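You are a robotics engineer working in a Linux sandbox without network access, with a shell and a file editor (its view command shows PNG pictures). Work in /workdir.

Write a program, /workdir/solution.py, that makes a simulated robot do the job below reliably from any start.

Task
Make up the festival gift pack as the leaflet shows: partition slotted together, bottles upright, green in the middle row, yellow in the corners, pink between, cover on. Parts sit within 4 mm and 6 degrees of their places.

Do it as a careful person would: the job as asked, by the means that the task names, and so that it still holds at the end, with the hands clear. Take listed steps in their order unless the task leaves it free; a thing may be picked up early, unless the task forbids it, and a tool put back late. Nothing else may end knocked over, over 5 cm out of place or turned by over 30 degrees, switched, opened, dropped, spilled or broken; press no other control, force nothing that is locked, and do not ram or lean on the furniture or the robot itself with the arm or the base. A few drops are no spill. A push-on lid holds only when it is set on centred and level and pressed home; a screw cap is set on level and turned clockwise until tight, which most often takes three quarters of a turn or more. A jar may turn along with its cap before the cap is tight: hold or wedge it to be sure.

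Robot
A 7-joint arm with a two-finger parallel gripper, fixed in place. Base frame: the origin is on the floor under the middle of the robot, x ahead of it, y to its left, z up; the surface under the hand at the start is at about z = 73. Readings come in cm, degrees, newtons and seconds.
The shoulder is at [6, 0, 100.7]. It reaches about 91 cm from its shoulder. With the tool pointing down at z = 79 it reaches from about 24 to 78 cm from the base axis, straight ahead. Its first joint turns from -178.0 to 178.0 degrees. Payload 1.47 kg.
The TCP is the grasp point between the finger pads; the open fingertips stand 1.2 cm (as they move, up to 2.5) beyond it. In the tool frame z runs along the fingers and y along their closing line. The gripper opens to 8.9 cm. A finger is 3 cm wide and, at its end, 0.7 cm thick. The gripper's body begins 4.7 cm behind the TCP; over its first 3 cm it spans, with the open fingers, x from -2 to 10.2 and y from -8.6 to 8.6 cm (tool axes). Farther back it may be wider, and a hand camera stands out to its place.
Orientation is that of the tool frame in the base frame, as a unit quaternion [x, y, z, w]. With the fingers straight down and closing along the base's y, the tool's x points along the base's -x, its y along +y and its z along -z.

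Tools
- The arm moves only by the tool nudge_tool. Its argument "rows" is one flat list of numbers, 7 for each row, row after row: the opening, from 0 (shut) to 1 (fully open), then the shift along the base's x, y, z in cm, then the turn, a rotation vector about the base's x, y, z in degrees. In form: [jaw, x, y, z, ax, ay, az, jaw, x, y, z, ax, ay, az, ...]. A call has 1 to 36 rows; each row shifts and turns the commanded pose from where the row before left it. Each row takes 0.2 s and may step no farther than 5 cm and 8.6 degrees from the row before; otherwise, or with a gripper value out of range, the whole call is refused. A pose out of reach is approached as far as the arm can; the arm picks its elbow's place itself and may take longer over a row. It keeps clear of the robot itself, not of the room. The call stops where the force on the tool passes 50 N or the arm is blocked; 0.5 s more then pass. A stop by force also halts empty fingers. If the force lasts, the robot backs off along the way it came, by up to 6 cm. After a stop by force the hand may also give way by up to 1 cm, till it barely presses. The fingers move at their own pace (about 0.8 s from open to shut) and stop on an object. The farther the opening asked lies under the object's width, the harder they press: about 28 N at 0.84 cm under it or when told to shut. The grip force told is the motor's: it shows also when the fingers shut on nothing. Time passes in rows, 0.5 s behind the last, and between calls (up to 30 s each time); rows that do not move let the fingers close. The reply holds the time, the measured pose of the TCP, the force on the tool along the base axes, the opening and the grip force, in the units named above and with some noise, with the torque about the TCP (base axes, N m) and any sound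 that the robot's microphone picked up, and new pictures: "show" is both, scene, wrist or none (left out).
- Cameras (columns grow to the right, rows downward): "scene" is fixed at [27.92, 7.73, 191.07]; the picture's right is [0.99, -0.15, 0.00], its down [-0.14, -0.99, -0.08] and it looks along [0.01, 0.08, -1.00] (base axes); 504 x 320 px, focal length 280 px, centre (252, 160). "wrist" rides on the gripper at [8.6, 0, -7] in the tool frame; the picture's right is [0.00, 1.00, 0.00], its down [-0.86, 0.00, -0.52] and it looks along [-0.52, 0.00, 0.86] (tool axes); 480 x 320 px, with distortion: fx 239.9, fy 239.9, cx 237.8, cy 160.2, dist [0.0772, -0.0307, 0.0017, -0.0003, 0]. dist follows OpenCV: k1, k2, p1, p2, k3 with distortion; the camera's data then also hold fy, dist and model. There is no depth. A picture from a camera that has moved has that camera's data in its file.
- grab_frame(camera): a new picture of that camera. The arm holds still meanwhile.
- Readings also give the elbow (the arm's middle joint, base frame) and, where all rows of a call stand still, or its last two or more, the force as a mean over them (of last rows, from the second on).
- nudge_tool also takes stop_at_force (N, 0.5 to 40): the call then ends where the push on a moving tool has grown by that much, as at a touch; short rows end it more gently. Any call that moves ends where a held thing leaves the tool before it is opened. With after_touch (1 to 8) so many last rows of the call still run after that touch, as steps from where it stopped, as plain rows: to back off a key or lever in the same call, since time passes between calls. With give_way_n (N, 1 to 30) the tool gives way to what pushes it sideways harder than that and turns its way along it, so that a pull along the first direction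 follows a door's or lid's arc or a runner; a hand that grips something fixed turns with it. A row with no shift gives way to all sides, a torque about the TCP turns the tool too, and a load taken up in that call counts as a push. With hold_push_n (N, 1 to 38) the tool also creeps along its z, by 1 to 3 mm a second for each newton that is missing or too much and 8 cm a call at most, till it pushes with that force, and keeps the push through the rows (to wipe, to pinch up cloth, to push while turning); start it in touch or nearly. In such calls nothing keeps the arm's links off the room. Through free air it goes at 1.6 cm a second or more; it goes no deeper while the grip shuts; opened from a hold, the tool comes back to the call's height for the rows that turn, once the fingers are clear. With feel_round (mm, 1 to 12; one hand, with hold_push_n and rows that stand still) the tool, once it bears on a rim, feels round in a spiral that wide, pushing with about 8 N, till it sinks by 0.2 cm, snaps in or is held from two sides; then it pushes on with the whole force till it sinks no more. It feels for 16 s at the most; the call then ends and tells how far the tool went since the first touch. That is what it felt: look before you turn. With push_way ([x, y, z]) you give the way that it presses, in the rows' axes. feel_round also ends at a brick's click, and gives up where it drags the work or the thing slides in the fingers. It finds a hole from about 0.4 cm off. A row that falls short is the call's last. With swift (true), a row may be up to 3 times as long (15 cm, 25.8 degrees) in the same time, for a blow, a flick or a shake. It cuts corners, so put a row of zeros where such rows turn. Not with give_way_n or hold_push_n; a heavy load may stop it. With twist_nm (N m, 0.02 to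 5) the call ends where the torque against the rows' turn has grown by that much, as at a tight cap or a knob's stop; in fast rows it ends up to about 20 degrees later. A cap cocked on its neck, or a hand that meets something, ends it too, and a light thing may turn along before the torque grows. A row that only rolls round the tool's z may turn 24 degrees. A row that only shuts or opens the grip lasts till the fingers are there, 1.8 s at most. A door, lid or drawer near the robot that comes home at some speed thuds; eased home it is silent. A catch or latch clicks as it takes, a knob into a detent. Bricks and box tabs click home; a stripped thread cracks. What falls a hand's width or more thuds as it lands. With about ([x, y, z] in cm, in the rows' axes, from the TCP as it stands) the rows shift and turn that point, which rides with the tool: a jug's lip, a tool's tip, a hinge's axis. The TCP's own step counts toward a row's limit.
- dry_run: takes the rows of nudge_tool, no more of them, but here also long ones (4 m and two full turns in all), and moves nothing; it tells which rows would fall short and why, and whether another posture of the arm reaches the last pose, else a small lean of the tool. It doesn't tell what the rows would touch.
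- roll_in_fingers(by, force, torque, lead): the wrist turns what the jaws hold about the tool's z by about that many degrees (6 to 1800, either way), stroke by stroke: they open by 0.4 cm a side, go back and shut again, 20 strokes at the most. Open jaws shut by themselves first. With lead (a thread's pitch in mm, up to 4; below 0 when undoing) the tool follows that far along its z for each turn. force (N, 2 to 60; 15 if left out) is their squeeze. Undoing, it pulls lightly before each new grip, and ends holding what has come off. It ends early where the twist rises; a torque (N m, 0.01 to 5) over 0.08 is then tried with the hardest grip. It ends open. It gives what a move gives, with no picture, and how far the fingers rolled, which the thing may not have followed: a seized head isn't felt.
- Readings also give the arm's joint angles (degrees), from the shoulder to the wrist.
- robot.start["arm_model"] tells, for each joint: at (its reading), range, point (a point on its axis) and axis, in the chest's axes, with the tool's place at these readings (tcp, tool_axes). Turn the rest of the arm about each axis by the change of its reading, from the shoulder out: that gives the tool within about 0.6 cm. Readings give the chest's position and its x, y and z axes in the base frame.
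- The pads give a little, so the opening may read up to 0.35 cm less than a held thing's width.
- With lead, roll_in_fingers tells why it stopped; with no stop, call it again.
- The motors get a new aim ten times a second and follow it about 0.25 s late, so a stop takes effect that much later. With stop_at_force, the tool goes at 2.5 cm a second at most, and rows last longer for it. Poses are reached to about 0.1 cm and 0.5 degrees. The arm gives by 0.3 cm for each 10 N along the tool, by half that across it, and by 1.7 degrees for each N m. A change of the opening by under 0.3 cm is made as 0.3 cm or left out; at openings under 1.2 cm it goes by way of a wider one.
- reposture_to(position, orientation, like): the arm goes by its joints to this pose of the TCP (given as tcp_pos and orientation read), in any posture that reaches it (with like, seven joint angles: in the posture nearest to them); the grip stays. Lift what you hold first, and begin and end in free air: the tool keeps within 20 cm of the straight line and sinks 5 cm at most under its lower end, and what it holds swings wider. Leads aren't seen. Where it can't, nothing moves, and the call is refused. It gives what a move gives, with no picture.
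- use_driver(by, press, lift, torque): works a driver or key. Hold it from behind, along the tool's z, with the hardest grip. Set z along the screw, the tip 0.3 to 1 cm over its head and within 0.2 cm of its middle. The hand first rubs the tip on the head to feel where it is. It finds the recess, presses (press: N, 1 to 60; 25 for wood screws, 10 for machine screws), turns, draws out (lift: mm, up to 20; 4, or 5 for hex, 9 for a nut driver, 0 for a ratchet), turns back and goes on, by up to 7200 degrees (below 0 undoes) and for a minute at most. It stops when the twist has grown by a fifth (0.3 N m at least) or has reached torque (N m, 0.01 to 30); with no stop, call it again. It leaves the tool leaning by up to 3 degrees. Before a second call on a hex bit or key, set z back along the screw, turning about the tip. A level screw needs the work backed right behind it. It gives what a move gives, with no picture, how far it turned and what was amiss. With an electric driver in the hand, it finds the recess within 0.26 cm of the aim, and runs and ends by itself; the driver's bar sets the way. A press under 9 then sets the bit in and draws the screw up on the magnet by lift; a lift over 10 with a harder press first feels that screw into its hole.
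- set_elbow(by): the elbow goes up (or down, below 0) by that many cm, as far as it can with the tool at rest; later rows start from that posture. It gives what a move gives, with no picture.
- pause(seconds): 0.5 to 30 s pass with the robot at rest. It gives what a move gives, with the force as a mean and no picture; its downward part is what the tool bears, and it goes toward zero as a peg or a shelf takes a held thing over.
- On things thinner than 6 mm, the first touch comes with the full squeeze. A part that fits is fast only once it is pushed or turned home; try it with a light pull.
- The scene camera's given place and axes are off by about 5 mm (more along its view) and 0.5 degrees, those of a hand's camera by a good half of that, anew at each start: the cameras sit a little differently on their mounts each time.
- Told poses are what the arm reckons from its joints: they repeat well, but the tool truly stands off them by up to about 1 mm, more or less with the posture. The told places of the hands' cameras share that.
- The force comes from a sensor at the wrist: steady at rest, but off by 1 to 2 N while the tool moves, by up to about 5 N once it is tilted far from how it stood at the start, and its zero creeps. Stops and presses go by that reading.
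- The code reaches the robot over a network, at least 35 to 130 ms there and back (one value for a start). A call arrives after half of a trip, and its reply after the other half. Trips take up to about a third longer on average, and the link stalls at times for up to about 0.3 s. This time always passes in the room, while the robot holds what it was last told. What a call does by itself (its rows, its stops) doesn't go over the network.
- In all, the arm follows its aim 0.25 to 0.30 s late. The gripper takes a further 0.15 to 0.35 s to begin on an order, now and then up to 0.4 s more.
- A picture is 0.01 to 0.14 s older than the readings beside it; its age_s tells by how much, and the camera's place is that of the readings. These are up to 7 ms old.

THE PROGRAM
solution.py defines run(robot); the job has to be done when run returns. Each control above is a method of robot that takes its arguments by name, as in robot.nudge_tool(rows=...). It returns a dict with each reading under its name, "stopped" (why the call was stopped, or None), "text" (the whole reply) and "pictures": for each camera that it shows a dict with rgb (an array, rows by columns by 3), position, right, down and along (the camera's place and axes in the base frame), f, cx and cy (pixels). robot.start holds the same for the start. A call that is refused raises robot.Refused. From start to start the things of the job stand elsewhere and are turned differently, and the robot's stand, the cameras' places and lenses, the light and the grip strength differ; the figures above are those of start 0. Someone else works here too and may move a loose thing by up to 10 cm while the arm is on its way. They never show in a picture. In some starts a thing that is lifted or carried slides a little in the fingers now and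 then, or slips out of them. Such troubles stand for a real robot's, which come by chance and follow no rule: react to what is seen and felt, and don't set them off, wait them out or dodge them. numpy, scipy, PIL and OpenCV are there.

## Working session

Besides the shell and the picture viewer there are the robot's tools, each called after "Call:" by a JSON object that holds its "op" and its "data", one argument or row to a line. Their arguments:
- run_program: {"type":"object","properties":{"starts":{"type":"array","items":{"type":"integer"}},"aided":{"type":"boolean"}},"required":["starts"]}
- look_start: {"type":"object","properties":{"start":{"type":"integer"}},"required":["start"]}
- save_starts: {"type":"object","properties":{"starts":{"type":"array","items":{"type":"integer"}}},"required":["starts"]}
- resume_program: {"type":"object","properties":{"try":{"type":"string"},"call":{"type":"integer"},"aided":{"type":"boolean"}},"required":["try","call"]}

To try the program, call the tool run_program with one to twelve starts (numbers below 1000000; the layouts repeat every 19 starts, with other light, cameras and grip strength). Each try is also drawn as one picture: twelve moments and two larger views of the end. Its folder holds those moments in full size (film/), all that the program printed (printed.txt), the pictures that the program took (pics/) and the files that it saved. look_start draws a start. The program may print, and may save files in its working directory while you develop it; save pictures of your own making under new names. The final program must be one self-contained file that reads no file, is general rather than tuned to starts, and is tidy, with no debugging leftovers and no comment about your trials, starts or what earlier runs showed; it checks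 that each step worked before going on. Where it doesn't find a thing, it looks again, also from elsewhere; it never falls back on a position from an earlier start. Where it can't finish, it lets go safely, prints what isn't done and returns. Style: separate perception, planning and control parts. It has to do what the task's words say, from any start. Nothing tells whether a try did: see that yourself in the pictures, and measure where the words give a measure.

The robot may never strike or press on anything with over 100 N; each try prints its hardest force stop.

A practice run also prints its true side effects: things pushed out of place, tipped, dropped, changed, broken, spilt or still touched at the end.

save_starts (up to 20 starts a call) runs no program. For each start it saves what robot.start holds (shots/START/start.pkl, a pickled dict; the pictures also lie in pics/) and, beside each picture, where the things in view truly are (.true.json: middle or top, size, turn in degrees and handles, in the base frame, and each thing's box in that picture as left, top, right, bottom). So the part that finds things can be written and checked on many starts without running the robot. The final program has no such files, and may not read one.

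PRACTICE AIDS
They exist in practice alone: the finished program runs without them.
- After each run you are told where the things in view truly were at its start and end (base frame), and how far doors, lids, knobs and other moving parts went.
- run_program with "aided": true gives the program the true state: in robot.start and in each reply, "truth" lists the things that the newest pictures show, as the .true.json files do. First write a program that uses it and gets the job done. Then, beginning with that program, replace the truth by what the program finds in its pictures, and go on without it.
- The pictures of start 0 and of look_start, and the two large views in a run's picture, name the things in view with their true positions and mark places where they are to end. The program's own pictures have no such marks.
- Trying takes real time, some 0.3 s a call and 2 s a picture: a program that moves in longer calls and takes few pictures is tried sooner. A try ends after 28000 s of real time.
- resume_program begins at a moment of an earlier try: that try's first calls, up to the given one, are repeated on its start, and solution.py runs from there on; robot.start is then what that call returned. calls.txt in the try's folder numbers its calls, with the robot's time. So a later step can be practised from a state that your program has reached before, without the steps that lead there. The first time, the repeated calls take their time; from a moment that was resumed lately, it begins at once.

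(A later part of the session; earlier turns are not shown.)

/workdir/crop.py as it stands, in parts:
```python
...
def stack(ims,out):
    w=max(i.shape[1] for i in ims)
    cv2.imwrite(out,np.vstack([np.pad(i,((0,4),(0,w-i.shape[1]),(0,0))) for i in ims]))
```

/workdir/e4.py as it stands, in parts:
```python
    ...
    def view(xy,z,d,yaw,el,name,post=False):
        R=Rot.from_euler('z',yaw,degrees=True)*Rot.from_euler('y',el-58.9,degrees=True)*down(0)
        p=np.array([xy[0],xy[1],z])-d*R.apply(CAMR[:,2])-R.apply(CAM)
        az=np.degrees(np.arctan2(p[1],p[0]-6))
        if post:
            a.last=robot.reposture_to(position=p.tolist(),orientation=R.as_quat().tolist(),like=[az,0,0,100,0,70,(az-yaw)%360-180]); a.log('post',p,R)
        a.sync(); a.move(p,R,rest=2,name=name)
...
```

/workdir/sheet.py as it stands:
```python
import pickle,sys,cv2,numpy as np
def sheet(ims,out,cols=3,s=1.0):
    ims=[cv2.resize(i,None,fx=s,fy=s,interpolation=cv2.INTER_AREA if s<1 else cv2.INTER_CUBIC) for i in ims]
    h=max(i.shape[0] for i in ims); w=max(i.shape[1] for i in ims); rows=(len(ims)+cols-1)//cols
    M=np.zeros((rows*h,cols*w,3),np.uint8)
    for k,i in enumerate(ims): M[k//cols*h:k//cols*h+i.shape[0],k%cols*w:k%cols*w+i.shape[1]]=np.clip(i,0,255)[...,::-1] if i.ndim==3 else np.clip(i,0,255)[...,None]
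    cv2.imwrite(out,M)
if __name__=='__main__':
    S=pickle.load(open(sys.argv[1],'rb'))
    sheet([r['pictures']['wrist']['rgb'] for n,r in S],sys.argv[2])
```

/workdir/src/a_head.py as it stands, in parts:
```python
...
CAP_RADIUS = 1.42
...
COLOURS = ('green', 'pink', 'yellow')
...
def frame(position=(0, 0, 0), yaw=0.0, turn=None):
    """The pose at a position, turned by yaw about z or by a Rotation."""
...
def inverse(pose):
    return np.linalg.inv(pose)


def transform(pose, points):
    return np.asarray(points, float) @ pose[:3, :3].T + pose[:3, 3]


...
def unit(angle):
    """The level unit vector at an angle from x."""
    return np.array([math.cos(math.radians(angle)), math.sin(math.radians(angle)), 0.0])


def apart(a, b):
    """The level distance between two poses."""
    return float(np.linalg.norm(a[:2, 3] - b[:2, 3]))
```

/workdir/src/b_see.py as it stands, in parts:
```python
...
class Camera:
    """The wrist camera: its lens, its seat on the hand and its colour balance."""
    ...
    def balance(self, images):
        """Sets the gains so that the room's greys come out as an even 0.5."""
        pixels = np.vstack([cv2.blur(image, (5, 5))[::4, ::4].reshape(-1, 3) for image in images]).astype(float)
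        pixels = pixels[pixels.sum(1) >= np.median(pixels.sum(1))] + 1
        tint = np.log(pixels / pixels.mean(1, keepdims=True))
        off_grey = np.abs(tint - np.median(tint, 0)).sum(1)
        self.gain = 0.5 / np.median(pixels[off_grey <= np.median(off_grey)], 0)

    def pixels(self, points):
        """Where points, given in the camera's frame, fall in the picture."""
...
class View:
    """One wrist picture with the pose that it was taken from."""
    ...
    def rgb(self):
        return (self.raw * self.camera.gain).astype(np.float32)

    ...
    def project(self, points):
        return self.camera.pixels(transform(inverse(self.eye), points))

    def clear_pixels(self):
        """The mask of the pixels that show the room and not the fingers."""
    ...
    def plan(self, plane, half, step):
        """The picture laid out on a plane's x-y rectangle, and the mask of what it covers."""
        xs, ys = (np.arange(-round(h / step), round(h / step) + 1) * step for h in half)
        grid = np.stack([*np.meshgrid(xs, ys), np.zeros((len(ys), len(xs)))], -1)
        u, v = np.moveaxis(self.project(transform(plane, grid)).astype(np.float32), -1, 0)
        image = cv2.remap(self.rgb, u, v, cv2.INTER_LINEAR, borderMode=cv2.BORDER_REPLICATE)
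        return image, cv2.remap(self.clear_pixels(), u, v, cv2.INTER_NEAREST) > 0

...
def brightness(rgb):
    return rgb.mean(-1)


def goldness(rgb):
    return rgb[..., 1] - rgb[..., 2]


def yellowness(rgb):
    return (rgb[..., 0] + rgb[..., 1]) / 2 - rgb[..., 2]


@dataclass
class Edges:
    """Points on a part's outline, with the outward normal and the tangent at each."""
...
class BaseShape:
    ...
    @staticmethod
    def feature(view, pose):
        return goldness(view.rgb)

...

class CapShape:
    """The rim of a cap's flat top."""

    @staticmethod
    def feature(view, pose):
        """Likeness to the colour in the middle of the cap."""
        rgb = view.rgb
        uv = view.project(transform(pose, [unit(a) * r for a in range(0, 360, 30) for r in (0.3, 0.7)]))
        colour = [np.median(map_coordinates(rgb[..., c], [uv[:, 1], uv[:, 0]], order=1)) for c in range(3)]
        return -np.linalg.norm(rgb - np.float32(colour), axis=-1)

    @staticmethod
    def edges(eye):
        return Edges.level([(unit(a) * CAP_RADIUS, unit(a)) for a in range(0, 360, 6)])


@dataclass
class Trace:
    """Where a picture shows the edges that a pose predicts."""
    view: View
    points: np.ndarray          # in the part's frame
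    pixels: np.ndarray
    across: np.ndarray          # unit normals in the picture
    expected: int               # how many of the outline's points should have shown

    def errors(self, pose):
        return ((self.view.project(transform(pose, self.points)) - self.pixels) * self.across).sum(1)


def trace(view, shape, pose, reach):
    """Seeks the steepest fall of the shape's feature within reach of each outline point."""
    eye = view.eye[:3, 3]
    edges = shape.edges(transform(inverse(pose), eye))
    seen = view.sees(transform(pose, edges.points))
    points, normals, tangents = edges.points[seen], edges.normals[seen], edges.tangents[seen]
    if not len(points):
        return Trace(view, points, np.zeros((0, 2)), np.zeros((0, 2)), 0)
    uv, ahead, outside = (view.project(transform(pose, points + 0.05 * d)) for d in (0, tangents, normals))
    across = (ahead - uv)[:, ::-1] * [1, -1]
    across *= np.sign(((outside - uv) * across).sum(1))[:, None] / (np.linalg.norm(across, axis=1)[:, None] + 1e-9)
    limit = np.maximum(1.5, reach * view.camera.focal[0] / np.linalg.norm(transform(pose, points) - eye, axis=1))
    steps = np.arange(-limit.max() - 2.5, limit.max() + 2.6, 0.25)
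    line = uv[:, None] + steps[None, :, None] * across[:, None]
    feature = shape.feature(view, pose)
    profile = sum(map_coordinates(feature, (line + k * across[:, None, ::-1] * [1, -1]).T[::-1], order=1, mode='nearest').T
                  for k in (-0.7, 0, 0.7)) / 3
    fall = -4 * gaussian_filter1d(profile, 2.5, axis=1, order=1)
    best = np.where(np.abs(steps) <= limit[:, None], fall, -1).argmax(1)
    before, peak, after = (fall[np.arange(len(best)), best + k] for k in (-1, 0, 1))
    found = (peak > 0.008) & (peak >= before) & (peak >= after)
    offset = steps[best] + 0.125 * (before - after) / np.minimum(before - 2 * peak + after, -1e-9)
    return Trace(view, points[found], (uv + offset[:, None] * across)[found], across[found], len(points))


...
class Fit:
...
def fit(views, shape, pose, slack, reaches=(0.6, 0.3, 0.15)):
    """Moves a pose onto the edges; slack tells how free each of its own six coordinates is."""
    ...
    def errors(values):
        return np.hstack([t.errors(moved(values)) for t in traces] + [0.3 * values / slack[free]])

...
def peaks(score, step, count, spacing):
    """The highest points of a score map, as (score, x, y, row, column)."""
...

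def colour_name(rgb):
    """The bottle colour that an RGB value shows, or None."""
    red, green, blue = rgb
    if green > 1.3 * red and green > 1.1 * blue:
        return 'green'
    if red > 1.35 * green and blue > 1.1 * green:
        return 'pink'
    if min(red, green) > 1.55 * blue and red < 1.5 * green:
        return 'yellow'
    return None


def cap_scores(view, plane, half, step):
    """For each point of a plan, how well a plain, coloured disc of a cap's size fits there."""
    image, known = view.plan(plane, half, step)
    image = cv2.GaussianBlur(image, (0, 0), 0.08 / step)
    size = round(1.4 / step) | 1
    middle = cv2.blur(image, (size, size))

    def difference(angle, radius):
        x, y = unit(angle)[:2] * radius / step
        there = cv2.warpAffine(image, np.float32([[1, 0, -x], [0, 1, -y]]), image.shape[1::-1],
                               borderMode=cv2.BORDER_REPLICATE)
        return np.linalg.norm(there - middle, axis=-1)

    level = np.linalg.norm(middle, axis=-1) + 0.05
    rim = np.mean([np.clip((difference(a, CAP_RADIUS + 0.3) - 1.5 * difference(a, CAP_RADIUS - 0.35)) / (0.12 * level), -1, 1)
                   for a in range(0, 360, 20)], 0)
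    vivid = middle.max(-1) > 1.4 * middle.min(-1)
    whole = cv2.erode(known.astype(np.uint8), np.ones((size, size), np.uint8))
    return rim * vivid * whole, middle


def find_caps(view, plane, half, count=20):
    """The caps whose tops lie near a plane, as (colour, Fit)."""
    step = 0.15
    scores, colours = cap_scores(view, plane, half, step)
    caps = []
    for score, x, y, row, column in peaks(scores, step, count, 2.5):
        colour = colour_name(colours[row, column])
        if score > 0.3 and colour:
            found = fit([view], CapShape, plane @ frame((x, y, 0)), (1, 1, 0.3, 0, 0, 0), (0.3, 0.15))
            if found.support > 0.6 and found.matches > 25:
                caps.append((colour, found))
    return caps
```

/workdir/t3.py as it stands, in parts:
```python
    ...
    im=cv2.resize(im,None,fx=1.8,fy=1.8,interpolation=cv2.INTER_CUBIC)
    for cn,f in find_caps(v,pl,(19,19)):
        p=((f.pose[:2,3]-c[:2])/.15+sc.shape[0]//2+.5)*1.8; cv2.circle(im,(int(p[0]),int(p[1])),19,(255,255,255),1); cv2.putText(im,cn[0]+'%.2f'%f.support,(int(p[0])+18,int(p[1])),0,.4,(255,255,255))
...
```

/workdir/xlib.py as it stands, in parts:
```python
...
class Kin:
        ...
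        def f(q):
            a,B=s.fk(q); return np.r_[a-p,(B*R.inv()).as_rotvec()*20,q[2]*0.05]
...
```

View /workdir/v/a.png

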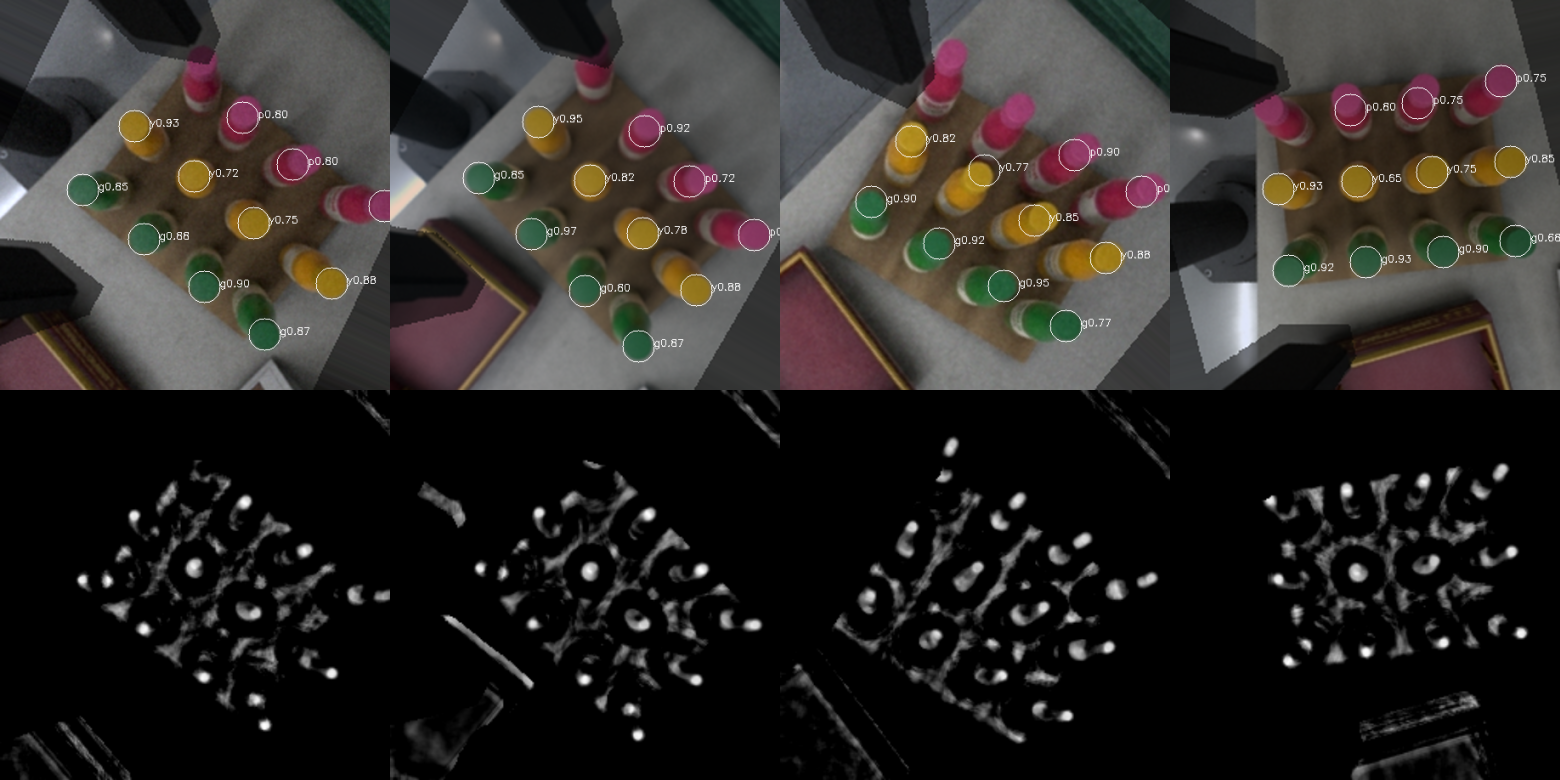

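```bash
cd /workdir && python - <<'E'
import re
s=open('src/b_see.py').read()
a=s.index('class CapShape:'); b=s.index('@dataclass\nclass Trace:')
s=s[:a]+'''class CapShape:
    """A cap's silhouette: the far part of its rim and its two flanks."""

    @staticmethod
    def feature(rgb):
        return rgb

    @staticmethod
    def edges(eye):
        rim = [(unit(a) * CAP_RADIUS, unit(a)) for a in range(0, 360, 6)
               if unit(a) @ eye - CAP_RADIUS < 0.03 * eye[2]]
        edges = Edges.level(rim)
        distance = np.hypot(*eye[:2])
        if distance < 0.2 * eye[2]:
            return edges
        bearing = math.degrees(math.atan2(eye[1], eye[0]))
        spread = math.degrees(math.acos(CAP_RADIUS / distance))
        flanks = [(unit(bearing + side * spread), z) for side in (1, -1) for z in (-0.3, -0.6, -0.9, -1.2)]
        return Edges(np.vstack([edges.points, [out * CAP_RADIUS + [0, 0, z] for out, z in flanks]]),
                     np.vstack([edges.normals, [out for out, _ in flanks]]),
                     np.vstack([edges.tangents, [(0, 0, 1)] * len(flanks)]))


'''+s[b:]
s=s.replace('''    def feature(view, pose):
        return goldness(view.rgb)''','''    def feature(rgb):
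        return goldness(rgb)''').replace('''    def feature(view, pose):
        return yellowness(view.rgb)''','''    def feature(rgb):
        return yellowness(rgb)''').replace('''    def feature(view, pose):
        return brightness(view.rgb)''','''    def feature(rgb):
        return brightness(rgb)''')
a=s.index('    feature = shape.feature(view, pose)'); b=s.index('    best = np.where(np.abs(steps)')
s=s[:a]+'''    feature = shape.feature(view.rgb)
    beside = across[:, None, ::-1] * [0.7, -0.7]
    profile = np.mean([sample(feature, line + k * beside) for k in (-1, 0, 1)], 0)
    fall = -4 * gaussian_filter1d(profile, 2.5, axis=1, order=1)
    if fall.ndim == 3:
        fall = np.linalg.norm(fall, axis=2) / 1.5
'''+s[b:]
s=s.replace('''def trace(view, shape, pose, reach):
    """Seeks the steepest fall of the shape's feature within reach of each outline point."""''','''def sample(image, uv):
    """A grey or colour image's values between its pixels."""
    if image.ndim == 3:
        return np.stack([sample(channel, uv) for channel in np.moveaxis(image, -1, 0)], -1)
    return map_coordinates(image, [uv[..., 1], uv[..., 0]], order=1, mode='nearest')


def trace(view, shape, pose, reach):
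    """Seeks the steepest fall of the shape's feature (or change of colour) within reach of each outline point."""''')
a=s.index('def cap_scores(')
s=s[:a]+'''def cap_scores(view, plane, half, step):
    """For each point of a plan, how well a plain, coloured disc of a cap's size fits there, and its colour."""
    image, known = view.plan(plane, half, step)
    image = cv2.GaussianBlur(image, (0, 0), 0.08 / step)
    size = round(1.4 / step) | 1
    middle = cv2.blur(image, (size, size))
    level = np.linalg.norm(middle, axis=-1) + 0.05
    eye = transform(inverse(plane), view.eye[:3, 3])
    rows, columns = np.indices(known.shape)
    to_eye = eye[:2] - np.stack([columns - known.shape[1] // 2, rows - known.shape[0] // 2], -1) * step

    def difference(offset):
        shift = np.float32([[1, 0, -offset[0] / step], [0, 1, -offset[1] / step]])
        there = cv2.warpAffine(image, shift, known.shape[::-1], borderMode=cv2.BORDER_REPLICATE)
        return np.linalg.norm(there - middle, axis=-1) / level

    total, count = np.zeros(known.shape), np.zeros(known.shape)
    for angle in range(0, 360, 20):
        out = unit(angle)[:2]
        on_silhouette = to_eye @ out < CAP_RADIUS + 0.1 * eye[2]
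        inside, outside = difference(out * (CAP_RADIUS - 0.35)), difference(out * (CAP_RADIUS + 0.3))
        total += on_silhouette * np.clip(outside / 0.15, 0, 1) - np.clip(inside / 0.15 - 0.3, 0, 1)
        count += on_silhouette
    vivid = middle.max(-1) > 1.4 * middle.min(-1)
    whole = cv2.erode(known.astype(np.uint8), np.ones((2 * size, 2 * size), np.uint8))
    return total / np.maximum(count, 1) * vivid * whole, middle


def find_caps(views, plane, half, count=20):
    """The caps near a plane's height that every one of the views shows, as (colour, Fit)."""
    step = 0.15
    maps = [cap_scores(view, plane, half, step) for view in views]
    scores = np.min([cv2.dilate(score, np.ones((3, 3), np.uint8)) + score for score, _ in maps], 0) / 2
    caps = []
    for score, x, y, row, column in peaks(scores, step, count, 2.5):
        names = {colour_name(colours[row, column]) for _, colours in maps}
        if score > 0.4 and len(names) == 1 and None not in names:
            found = fit(views, CapShape, plane @ frame((x, y, 0)), (1, 1, 0.5 if len(views) > 1 else 0, 0, 0, 0), (0.3, 0.15))
            if found.support > 0.7 and found.matches > 25:
                caps.append((names.pop(), found))
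    return caps


'''
open('src/b_see.py','w').write(s)
E
cat src/a_head.py src/b_see.py > per.py; sed -i 's/find_caps(v,/find_caps([v],/' t3.py t2.py; python t3.py >/dev/null
cat > t4.py <<'E'
import pickle,time,sys,json
from per import *
np.set_printoptions(suppress=True,linewidth=200,precision=2)
for s in (1,2,3,8,9,11,14,16):
    S=pickle.load(open(f'runs/006_start{s}/shots.pkl','rb')); st=pickle.load(open(f'shots/{s}/start.pkl','rb'))
    allT=[t for n,r in S for t in r['truth']]
    cam=Camera(st); V=[View(cam,r) for n,r in S]; cam.balance([v.raw for v in V[:3]])
    bt=[t for t in allT if 'bottle' in t['name']]; nm={'green':'khus','pink':'rose','yellow':'mango'}
    c0=np.mean([t['centre'] for t in bt],0); pl=frame((c0[0],c0[1],86.2))
    for ks in ([0],[6],[0,6],[6,7],[7,8]):
        c=find_caps([V[k] for k in ks],pl,(22,22))
        d=[min(np.linalg.norm(f.pose[:2,3]-t['centre'][:2]) for t in bt if nm[cn] in t['name']) for cn,f in c]
        print(s,ks,np.sort(d),np.array([f.pose[2,3] for cn,f in c][:4]),min([f.support for cn,f in c]+[1]))
E
python t4.py
```

```text
1 [0] [ 0.4   0.41  0.43  0.44  0.46  7.37  9.13 16.23] [86.2 86.2 86.2 86.2] 0.8717948717948718
1 [6] [ 0.26  0.27  0.27  0.33  0.33  0.34  0.39  7.41  9.23 16.38] [86.2 86.2 86.2 86.2] 0.8
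1 [0, 6] [ 0.29  0.36  0.38  0.41  7.31  9.13 16.2 ] [86.56 86.53 86.48 86.32] 0.9397590361445783
1 [6, 7] [0.2  0.26 0.28 0.29 0.36] [86.23 86.45 86.05 86.43] 0.7252747252747253
1 [7, 8] [0.13 0.16] [86.47 86.45] 0.7926829268292683
2 [0] [0.11 4.5  4.6  7.56 8.06] [86.2 86.2 86.2 86.2] 0.717948717948718
2 [6] [0.03 0.04 0.07 0.08 0.08 0.1  0.11 0.12 0.13 0.15 7.57 7.99] [86.2 86.2 86.2 86.2] 0.7727272727272727
2 [0, 6] [0.07 7.58 8.03] [86.08 86.2  86.14] 0.9047619047619048
2 [6, 7] [0.09 0.1  0.11 0.13] [86.14 86.27 86.33 86.19] 0.8604651162790697
2 [7, 8] [0.02 0.13] [86.15 86.17] 0.9146341463414634
3 [0] [ 0.5   0.51  0.59  6.38  7.45 15.01] [86.2 86.2 86.2 86.2] 0.95
3 [6] [ 0.32  0.4   0.41  0.49  0.5   0.52  0.57  0.58  6.2   7.3  14.82] [86.2 86.2 86.2 86.2] 0.7674418604651163
3 [0, 6] [ 0.44  0.55  0.58  6.25  7.34 14.88] [86.14 86.19 86.2  86.34] 0.810126582278481
3 [6, 7] [0.3  0.37 0.48 0.48] [86.24 86.16 86.32 86.3 ] 0.8850574712643678
3 [7, 8] [0.4  0.41 0.5  0.52] [86.25 86.09 86.2  86.29] 0.7222222222222222
8 [0] [ 0.18  0.18  0.19  0.25  0.25  0.32  0.32  7.54  7.75 15.26] [86.2 86.2 86.2 86.2] 0.75
8 [6] [ 0.15  0.27  0.34  0.35  0.4   0.43  0.45  7.84  8.   15.54] [86.2 86.2 86.2 86.2] 0.7209302325581395
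8 [0, 6] [ 0.21  0.21  0.29  0.33  0.34  0.38  7.65  7.73 15.23] [86.69 86.92 86.78 86.37] 0.7674418604651163
8 [6, 7] [0.32 0.35 0.46] [86.31 86.29 86.27] 0.7790697674418605
8 [7, 8] [] [] 1
9 [0] [ 0.03  0.2   0.35  7.25  7.41 14.88] [86.2 86.2 86.2 86.2] 0.975
9 [6] [ 0.07  0.12  0.14  0.16  0.34  7.34  7.48 14.99] [86.2 86.2 86.2 86.2] 0.7333333333333333
9 [0, 6] [ 0.11  0.18  7.5   7.5  15.09] [86.06 85.95 86.02 85.85] 0.8192771084337349
9 [6, 7] [0.19] [86.23] 0.7951807228915663
9 [7, 8] [0.29 0.31] [86.04 86.03] 0.7349397590361446
11 [0] [ 0.09  0.13  0.14  0.15  0.15  0.16  0.19  0.25  7.44  7.54 15.07] [86.2 86.2 86.2 86.2] 0.7674418604651163
11 [6] [ 0.05  0.15  0.16  0.19  0.2   0.22  0.23  0.23  0.24  7.34  7.41 14.94] [86.2 86.2 86.2 86.2] 0.7954545454545454
11 [0, 6] [ 0.11  0.17  0.17  0.23  0.25  0.27  0.28  0.32  0.44  7.23  7.35 14.95] [86.38 86.27 86.34 86.55] 0.7075471698113207
11 [6, 7] [0.19 0.21 0.24 0.33] [86.33 86.21 86.27 86.49] 0.7572815533980582
11 [7, 8] [0.32] [86.02] 0.9259259259259259
14 [0] [ 0.3   0.3   0.46  0.51  0.54  7.87  7.99 14.99] [86.2 86.2 86.2 86.2] 0.9047619047619048
14 [6] [ 0.16  0.16  0.2   0.22  0.22  0.27  0.33  7.58  7.74 14.74] [86.2 86.2 86.2 86.2] 0.7045454545454546
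14 [0, 6] [ 0.05  0.11  0.19  0.2   0.21  7.56  7.7  14.65] [86.52 86.42 86.58 86.59] 0.7349397590361446
14 [6, 7] [0.2] [86.33] 0.7157894736842105
14 [7, 8] [] [] 1
16 [0] [ 0.18  0.2   0.2   0.23  0.26  0.28  7.43  7.46 15.01] [86.2 86.2 86.2 86.2] 0.926829268292683
16 [6] [ 0.06  0.15  0.16  0.22  0.22  0.24  0.27  0.3   7.48  7.55 15.08] [86.2 86.2 86.2 86.2] 0.7755102040816326
16 [0, 6] [ 0.11  0.15  0.16  0.17  0.23  7.54  7.55 15.15] [86.05 86.08 86.04 86.07] 0.8554216867469879
16 [6, 7] [0.14 0.22 0.25 0.32] [86.1  86.22 86.11 86.24] 0.8349514563106796
16 [7, 8] [0.22 0.26] [85.99 86.02] 0.8902439024390244
```

View /workdir/v/a.png

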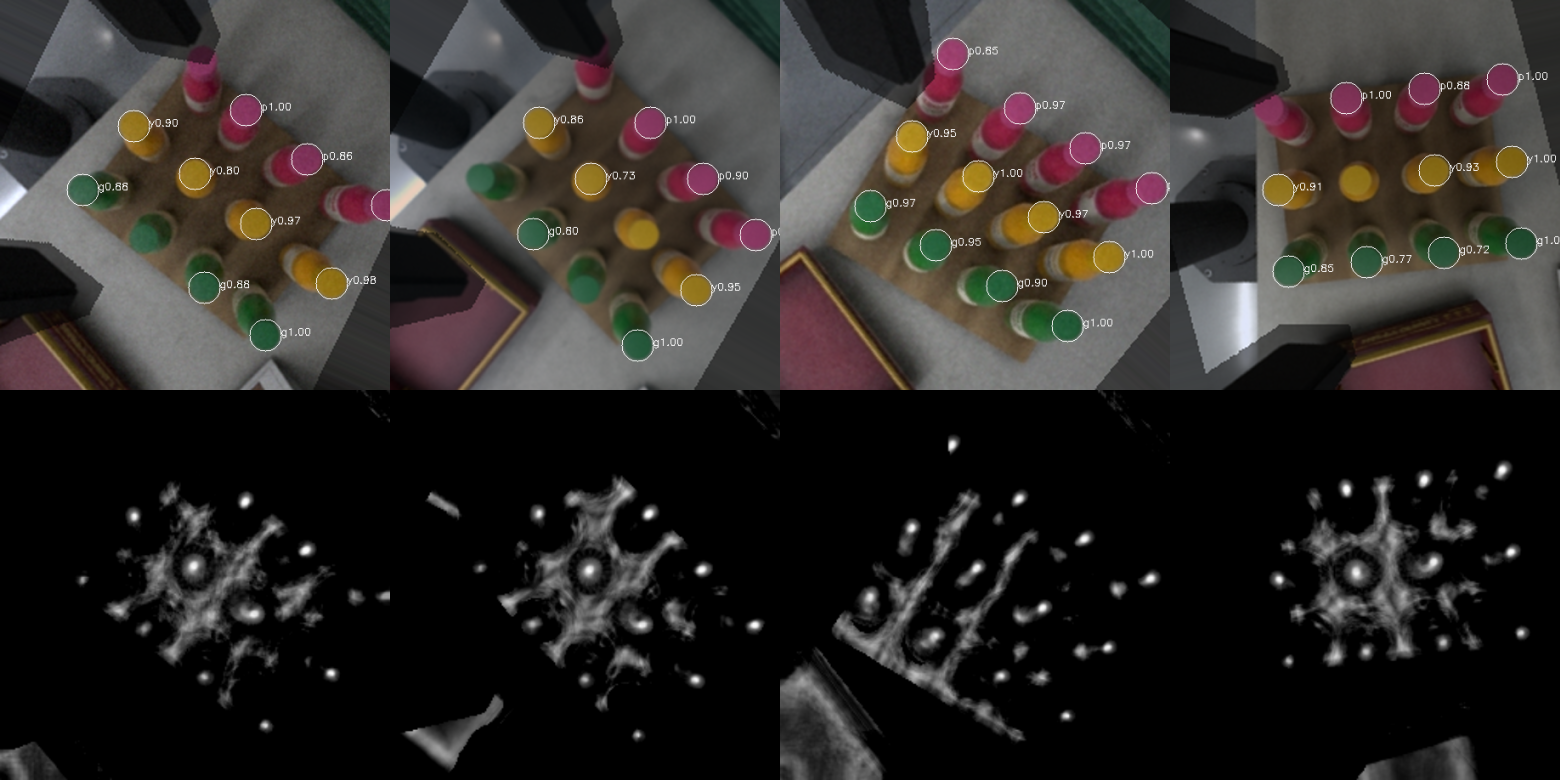

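```bash
cd /workdir && python - <<'E'
s=open('src/b_see.py').read()
a=s.index('def colour_name(rgb):'); b=s.index('def cap_scores(')
s=s[:a]+'''def colour_masks(rgb):
    """Where an image has each of the bottles' colours, in the order of COLOURS."""
    red, green, blue = np.moveaxis(rgb, -1, 0)
    return np.array([(green > 1.2 * red) & (green > 1.1 * blue),
                     (red > 1.3 * green) & (blue > 1.1 * green),
                     (green > 1.85 * blue) & (red > green) & (red < 1.5 * green)]) & (rgb.max(-1) > 0.12)


'''+s[b:]
s=s.replace('''how well a plain, coloured disc of a cap's size fits there, and its colour."""''','''how well a plain disc of a cap's size fits there: a map for each colour."""''')
s=s.replace("difference(out * (CAP_RADIUS - 0.35)), difference(out * (CAP_RADIUS + 0.3))","difference(out * (CAP_RADIUS - 0.45)), difference(out * (CAP_RADIUS + 0.3))")
s=s.replace("np.clip(inside / 0.15 - 0.3, 0, 1)","np.clip(inside / 0.2 - 0.4, 0, 1)")
s=s.replace("    vivid = middle.max(-1) > 1.4 * middle.min(-1)\n","")
s=s.replace("return total / np.maximum(count, 1) * vivid * whole, middle","return total / np.maximum(count, 1) * whole * colour_masks(middle)")
a=s.index('def find_caps(')
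s=s[:a]+'''def find_caps(views, plane, half):
    """The caps near a plane's height that every one of the views shows, as (colour, Fit)."""
    step = 0.15
    maps = [cap_scores(view, plane, half, step) for view in views]
    slack = (1, 1, 0.5 if len(views) > 1 else 0, 0, 0, 0)
    caps = []
    for colour, scores in zip(COLOURS, zip(*maps)):
        common = np.min([cv2.dilate(score, np.ones((5, 5), np.uint8)) + score for score in scores], 0) / 2
        for score, x, y, _, _ in peaks(common, step, 8, 2.5):
            if score > 0.4:
                found = fit(views, CapShape, plane @ frame((x, y, 0)), slack, (0.3, 0.15))
                if found.support > 0.6 and found.matches > 25:
                    caps.append((colour, found))
    return caps


'''
open('src/b_see.py','w').write(s)
E
cat src/a_head.py src/b_see.py > per.py
cat > dbg.py <<'E'
import cv2,numpy as np
def overlay(P,view,shape,pose,reach=.15,zoom=4,size=None,gain=300):
    t=P.trace(view,shape,pose,reach); e=shape.edges(P.transform(P.inverse(pose),view.eye[:3,3]))
    uv=view.project(P.transform(pose,e.points)); im=np.clip(view.rgb*gain*(0.75+.25*view.clear_pixels()[...,None]),0,255).astype(np.uint8)
    im=cv2.resize(im,None,fx=zoom,fy=zoom,interpolation=cv2.INTER_CUBIC)
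    for u in (uv+.5)*zoom: cv2.circle(im,(int(u[0]),int(u[1])),1,(0,0,255),-1)
    er=t.errors(pose) if len(t.points) else []
    for u,r in zip((t.pixels+.5)*zoom,er): cv2.circle(im,(int(u[0]),int(u[1])),1,(0,255,255) if abs(r)<.9 else (255,0,0),-1)
    if size:
        c=((view.project(pose[:3,3])+.5)*zoom).astype(int); im=np.pad(im,((size,size),(size,size),(0,0)))[c[1]+size//2:c[1]+size//2+size,c[0]+size//2:c[0]+size//2+size]
    return im
E
cat > t5.py <<'E'
import pickle,time,sys,json
import per as P
from per import *
from dbg import overlay
from sheet import sheet
np.set_printoptions(suppress=True,linewidth=200,precision=2)
ims=[]
for s in (1,8,9,14):
    S=pickle.load(open(f'runs/006_start{s}/shots.pkl','rb')); st=pickle.load(open(f'shots/{s}/start.pkl','rb'))
    cam=Camera(st); V=[View(cam,r) for n,r in S]; cam.balance([v.raw for v in V[:3]])
    for k in (7,8):
        v=V[k]; pl=frame((*v.tool[:2,3],86.2))
        c=find_caps([v],pl,(10,10)); c.sort(key=lambda c:apart(c[1].pose,pl))
        print(s,k,[(n,round(f.support,2),f.doubt[:2].round(3)) for n,f in c])
        for n,f in c[:3]: ims.append(overlay(P,v,CapShape,f.pose,size=260,zoom=3))
sheet(ims,'v/a.png',6)
E
python t5.py; python t4.py | grep -E '\[6\]|\[0, 6\]'
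```

```text
1 7 [('green', 0.71, array([0.01, 0.02])), ('green', 0.67, array([0.01, 0.01])), ('yellow', 0.67, array([0.02, 0.01])), ('green', 0.7, array([0.02, 0.02]))]
1 8 [('pink', 0.81, array([0.01, 0.02])), ('pink', 0.71, array([0.01, 0.01]))]
8 7 [('green', 0.74, array([0.02, 0.01])), ('green', 0.8, array([0.02, 0.01])), ('yellow', 0.81, array([0.01, 0.01])), ('green', 0.72, array([0.01, 0.01]))]
8 8 [('pink', 0.81, array([0.01, 0.01])), ('pink', 0.76, array([0.02, 0.02])), ('pink', 0.78, array([0.01, 0.01])), ('yellow', 0.85, array([0.01, 0.01])), ('yellow', 0.76, array([0.01, 0.01]))]
9 7 [('green', 0.67, array([0.01, 0.02])), ('green', 0.91, array([0.01, 0.01])), ('yellow', 0.8, array([0.01, 0.01]))]
9 8 [('pink', 0.93, array([0.01, 0.01])), ('pink', 0.86, array([0.01, 0.01]))]
14 7 [('green', 0.62, array([0.01, 0.02])), ('green', 0.72, array([0.01, 0.01])), ('yellow', 0.71, array([0.01, 0.01]))]
14 8 [('pink', 0.81, array([0.01, 0.02])), ('pink', 0.83, array([0.02, 0.02])), ('pink', 0.78, array([0.01, 0.01])), ('yellow', 0.88, array([0.01, 0.01]))]
1 [6] [ 0.26  0.27  0.28  0.32  0.33  0.33  0.34  0.39  7.41  9.23 16.38 35.56] [86.2 86.2 86.2 86.2] 0.65
1 [0, 6] [ 0.29  0.36  0.37  0.41  7.3   9.14 16.2 ] [86.49 86.39 86.56 86.53] 0.9397590361445783
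2 [6] [0.03 0.04 0.08 0.08 0.08 0.1  0.11 0.12 0.13 0.15 7.57 7.99] [86.2 86.2 86.2 86.2] 0.7727272727272727
2 [0, 6] [0.07 7.58 8.03] [86.08 86.14 86.2 ] 0.8809523809523809
3 [6] [ 0.32  0.4   0.41  0.5   0.5   0.52  0.57  0.58  3.45  6.2   7.3  14.82] [86.2 86.2 86.2 86.2] 0.6666666666666666
3 [0, 6] [ 0.34  0.44  0.55  0.58  6.25  7.34 14.88] [86.36 86.42 86.18 86.19] 0.810126582278481
8 [6] [ 0.15  0.27  0.3   0.34  0.34  0.4   0.43  0.45  7.84  8.   15.54] [86.2 86.2 86.2 86.2] 0.7209302325581395
8 [0, 6] [ 0.21  0.21  0.3   0.32  0.33  0.34  0.38  7.65  7.73 15.23] [86.6  86.51 86.3  86.59] 0.7674418604651163
9 [6] [ 0.07  0.07  0.12  0.14  0.17  0.22  0.34  7.34  7.48 14.99] [86.2 86.2 86.2 86.2] 0.6511627906976745
9 [0, 6] [ 0.11  0.18  7.5   7.5  15.09] [85.88 86.06 85.95 85.85] 0.8192771084337349
11 [6] [ 0.05  0.16  0.16  0.19  0.2   0.22  0.23  0.23  0.24  7.34  7.41 14.94] [86.2 86.2 86.2 86.2] 0.7954545454545454
11 [0, 6] [ 0.11  0.17  0.18  0.23  0.25  0.27  0.28  0.31  0.44  7.23  7.35 14.94] [86.99 86.12 86.81 86.36] 0.7075471698113207
14 [6] [ 0.16  0.16  0.2   0.22  0.22  0.27  0.33  7.58  7.74 14.74] [86.2 86.2 86.2 86.2] 0.7045454545454546
14 [0, 6] [ 0.05  0.12  0.15  0.2   0.21  7.55  7.7  14.65] [86.63 86.57 86.6  86.58] 0.6829268292682927
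16 [6] [ 0.06  0.15  0.16  0.22  0.23  0.24  0.27  0.3   7.48  7.55 15.08] [86.2 86.2 86.2 86.2] 0.7755102040816326
16 [0, 6] [ 0.11  0.16  0.16  0.17  0.22  7.54  7.55 15.14] [86.07 86.1  86.04 86.08] 0.8554216867469879
```

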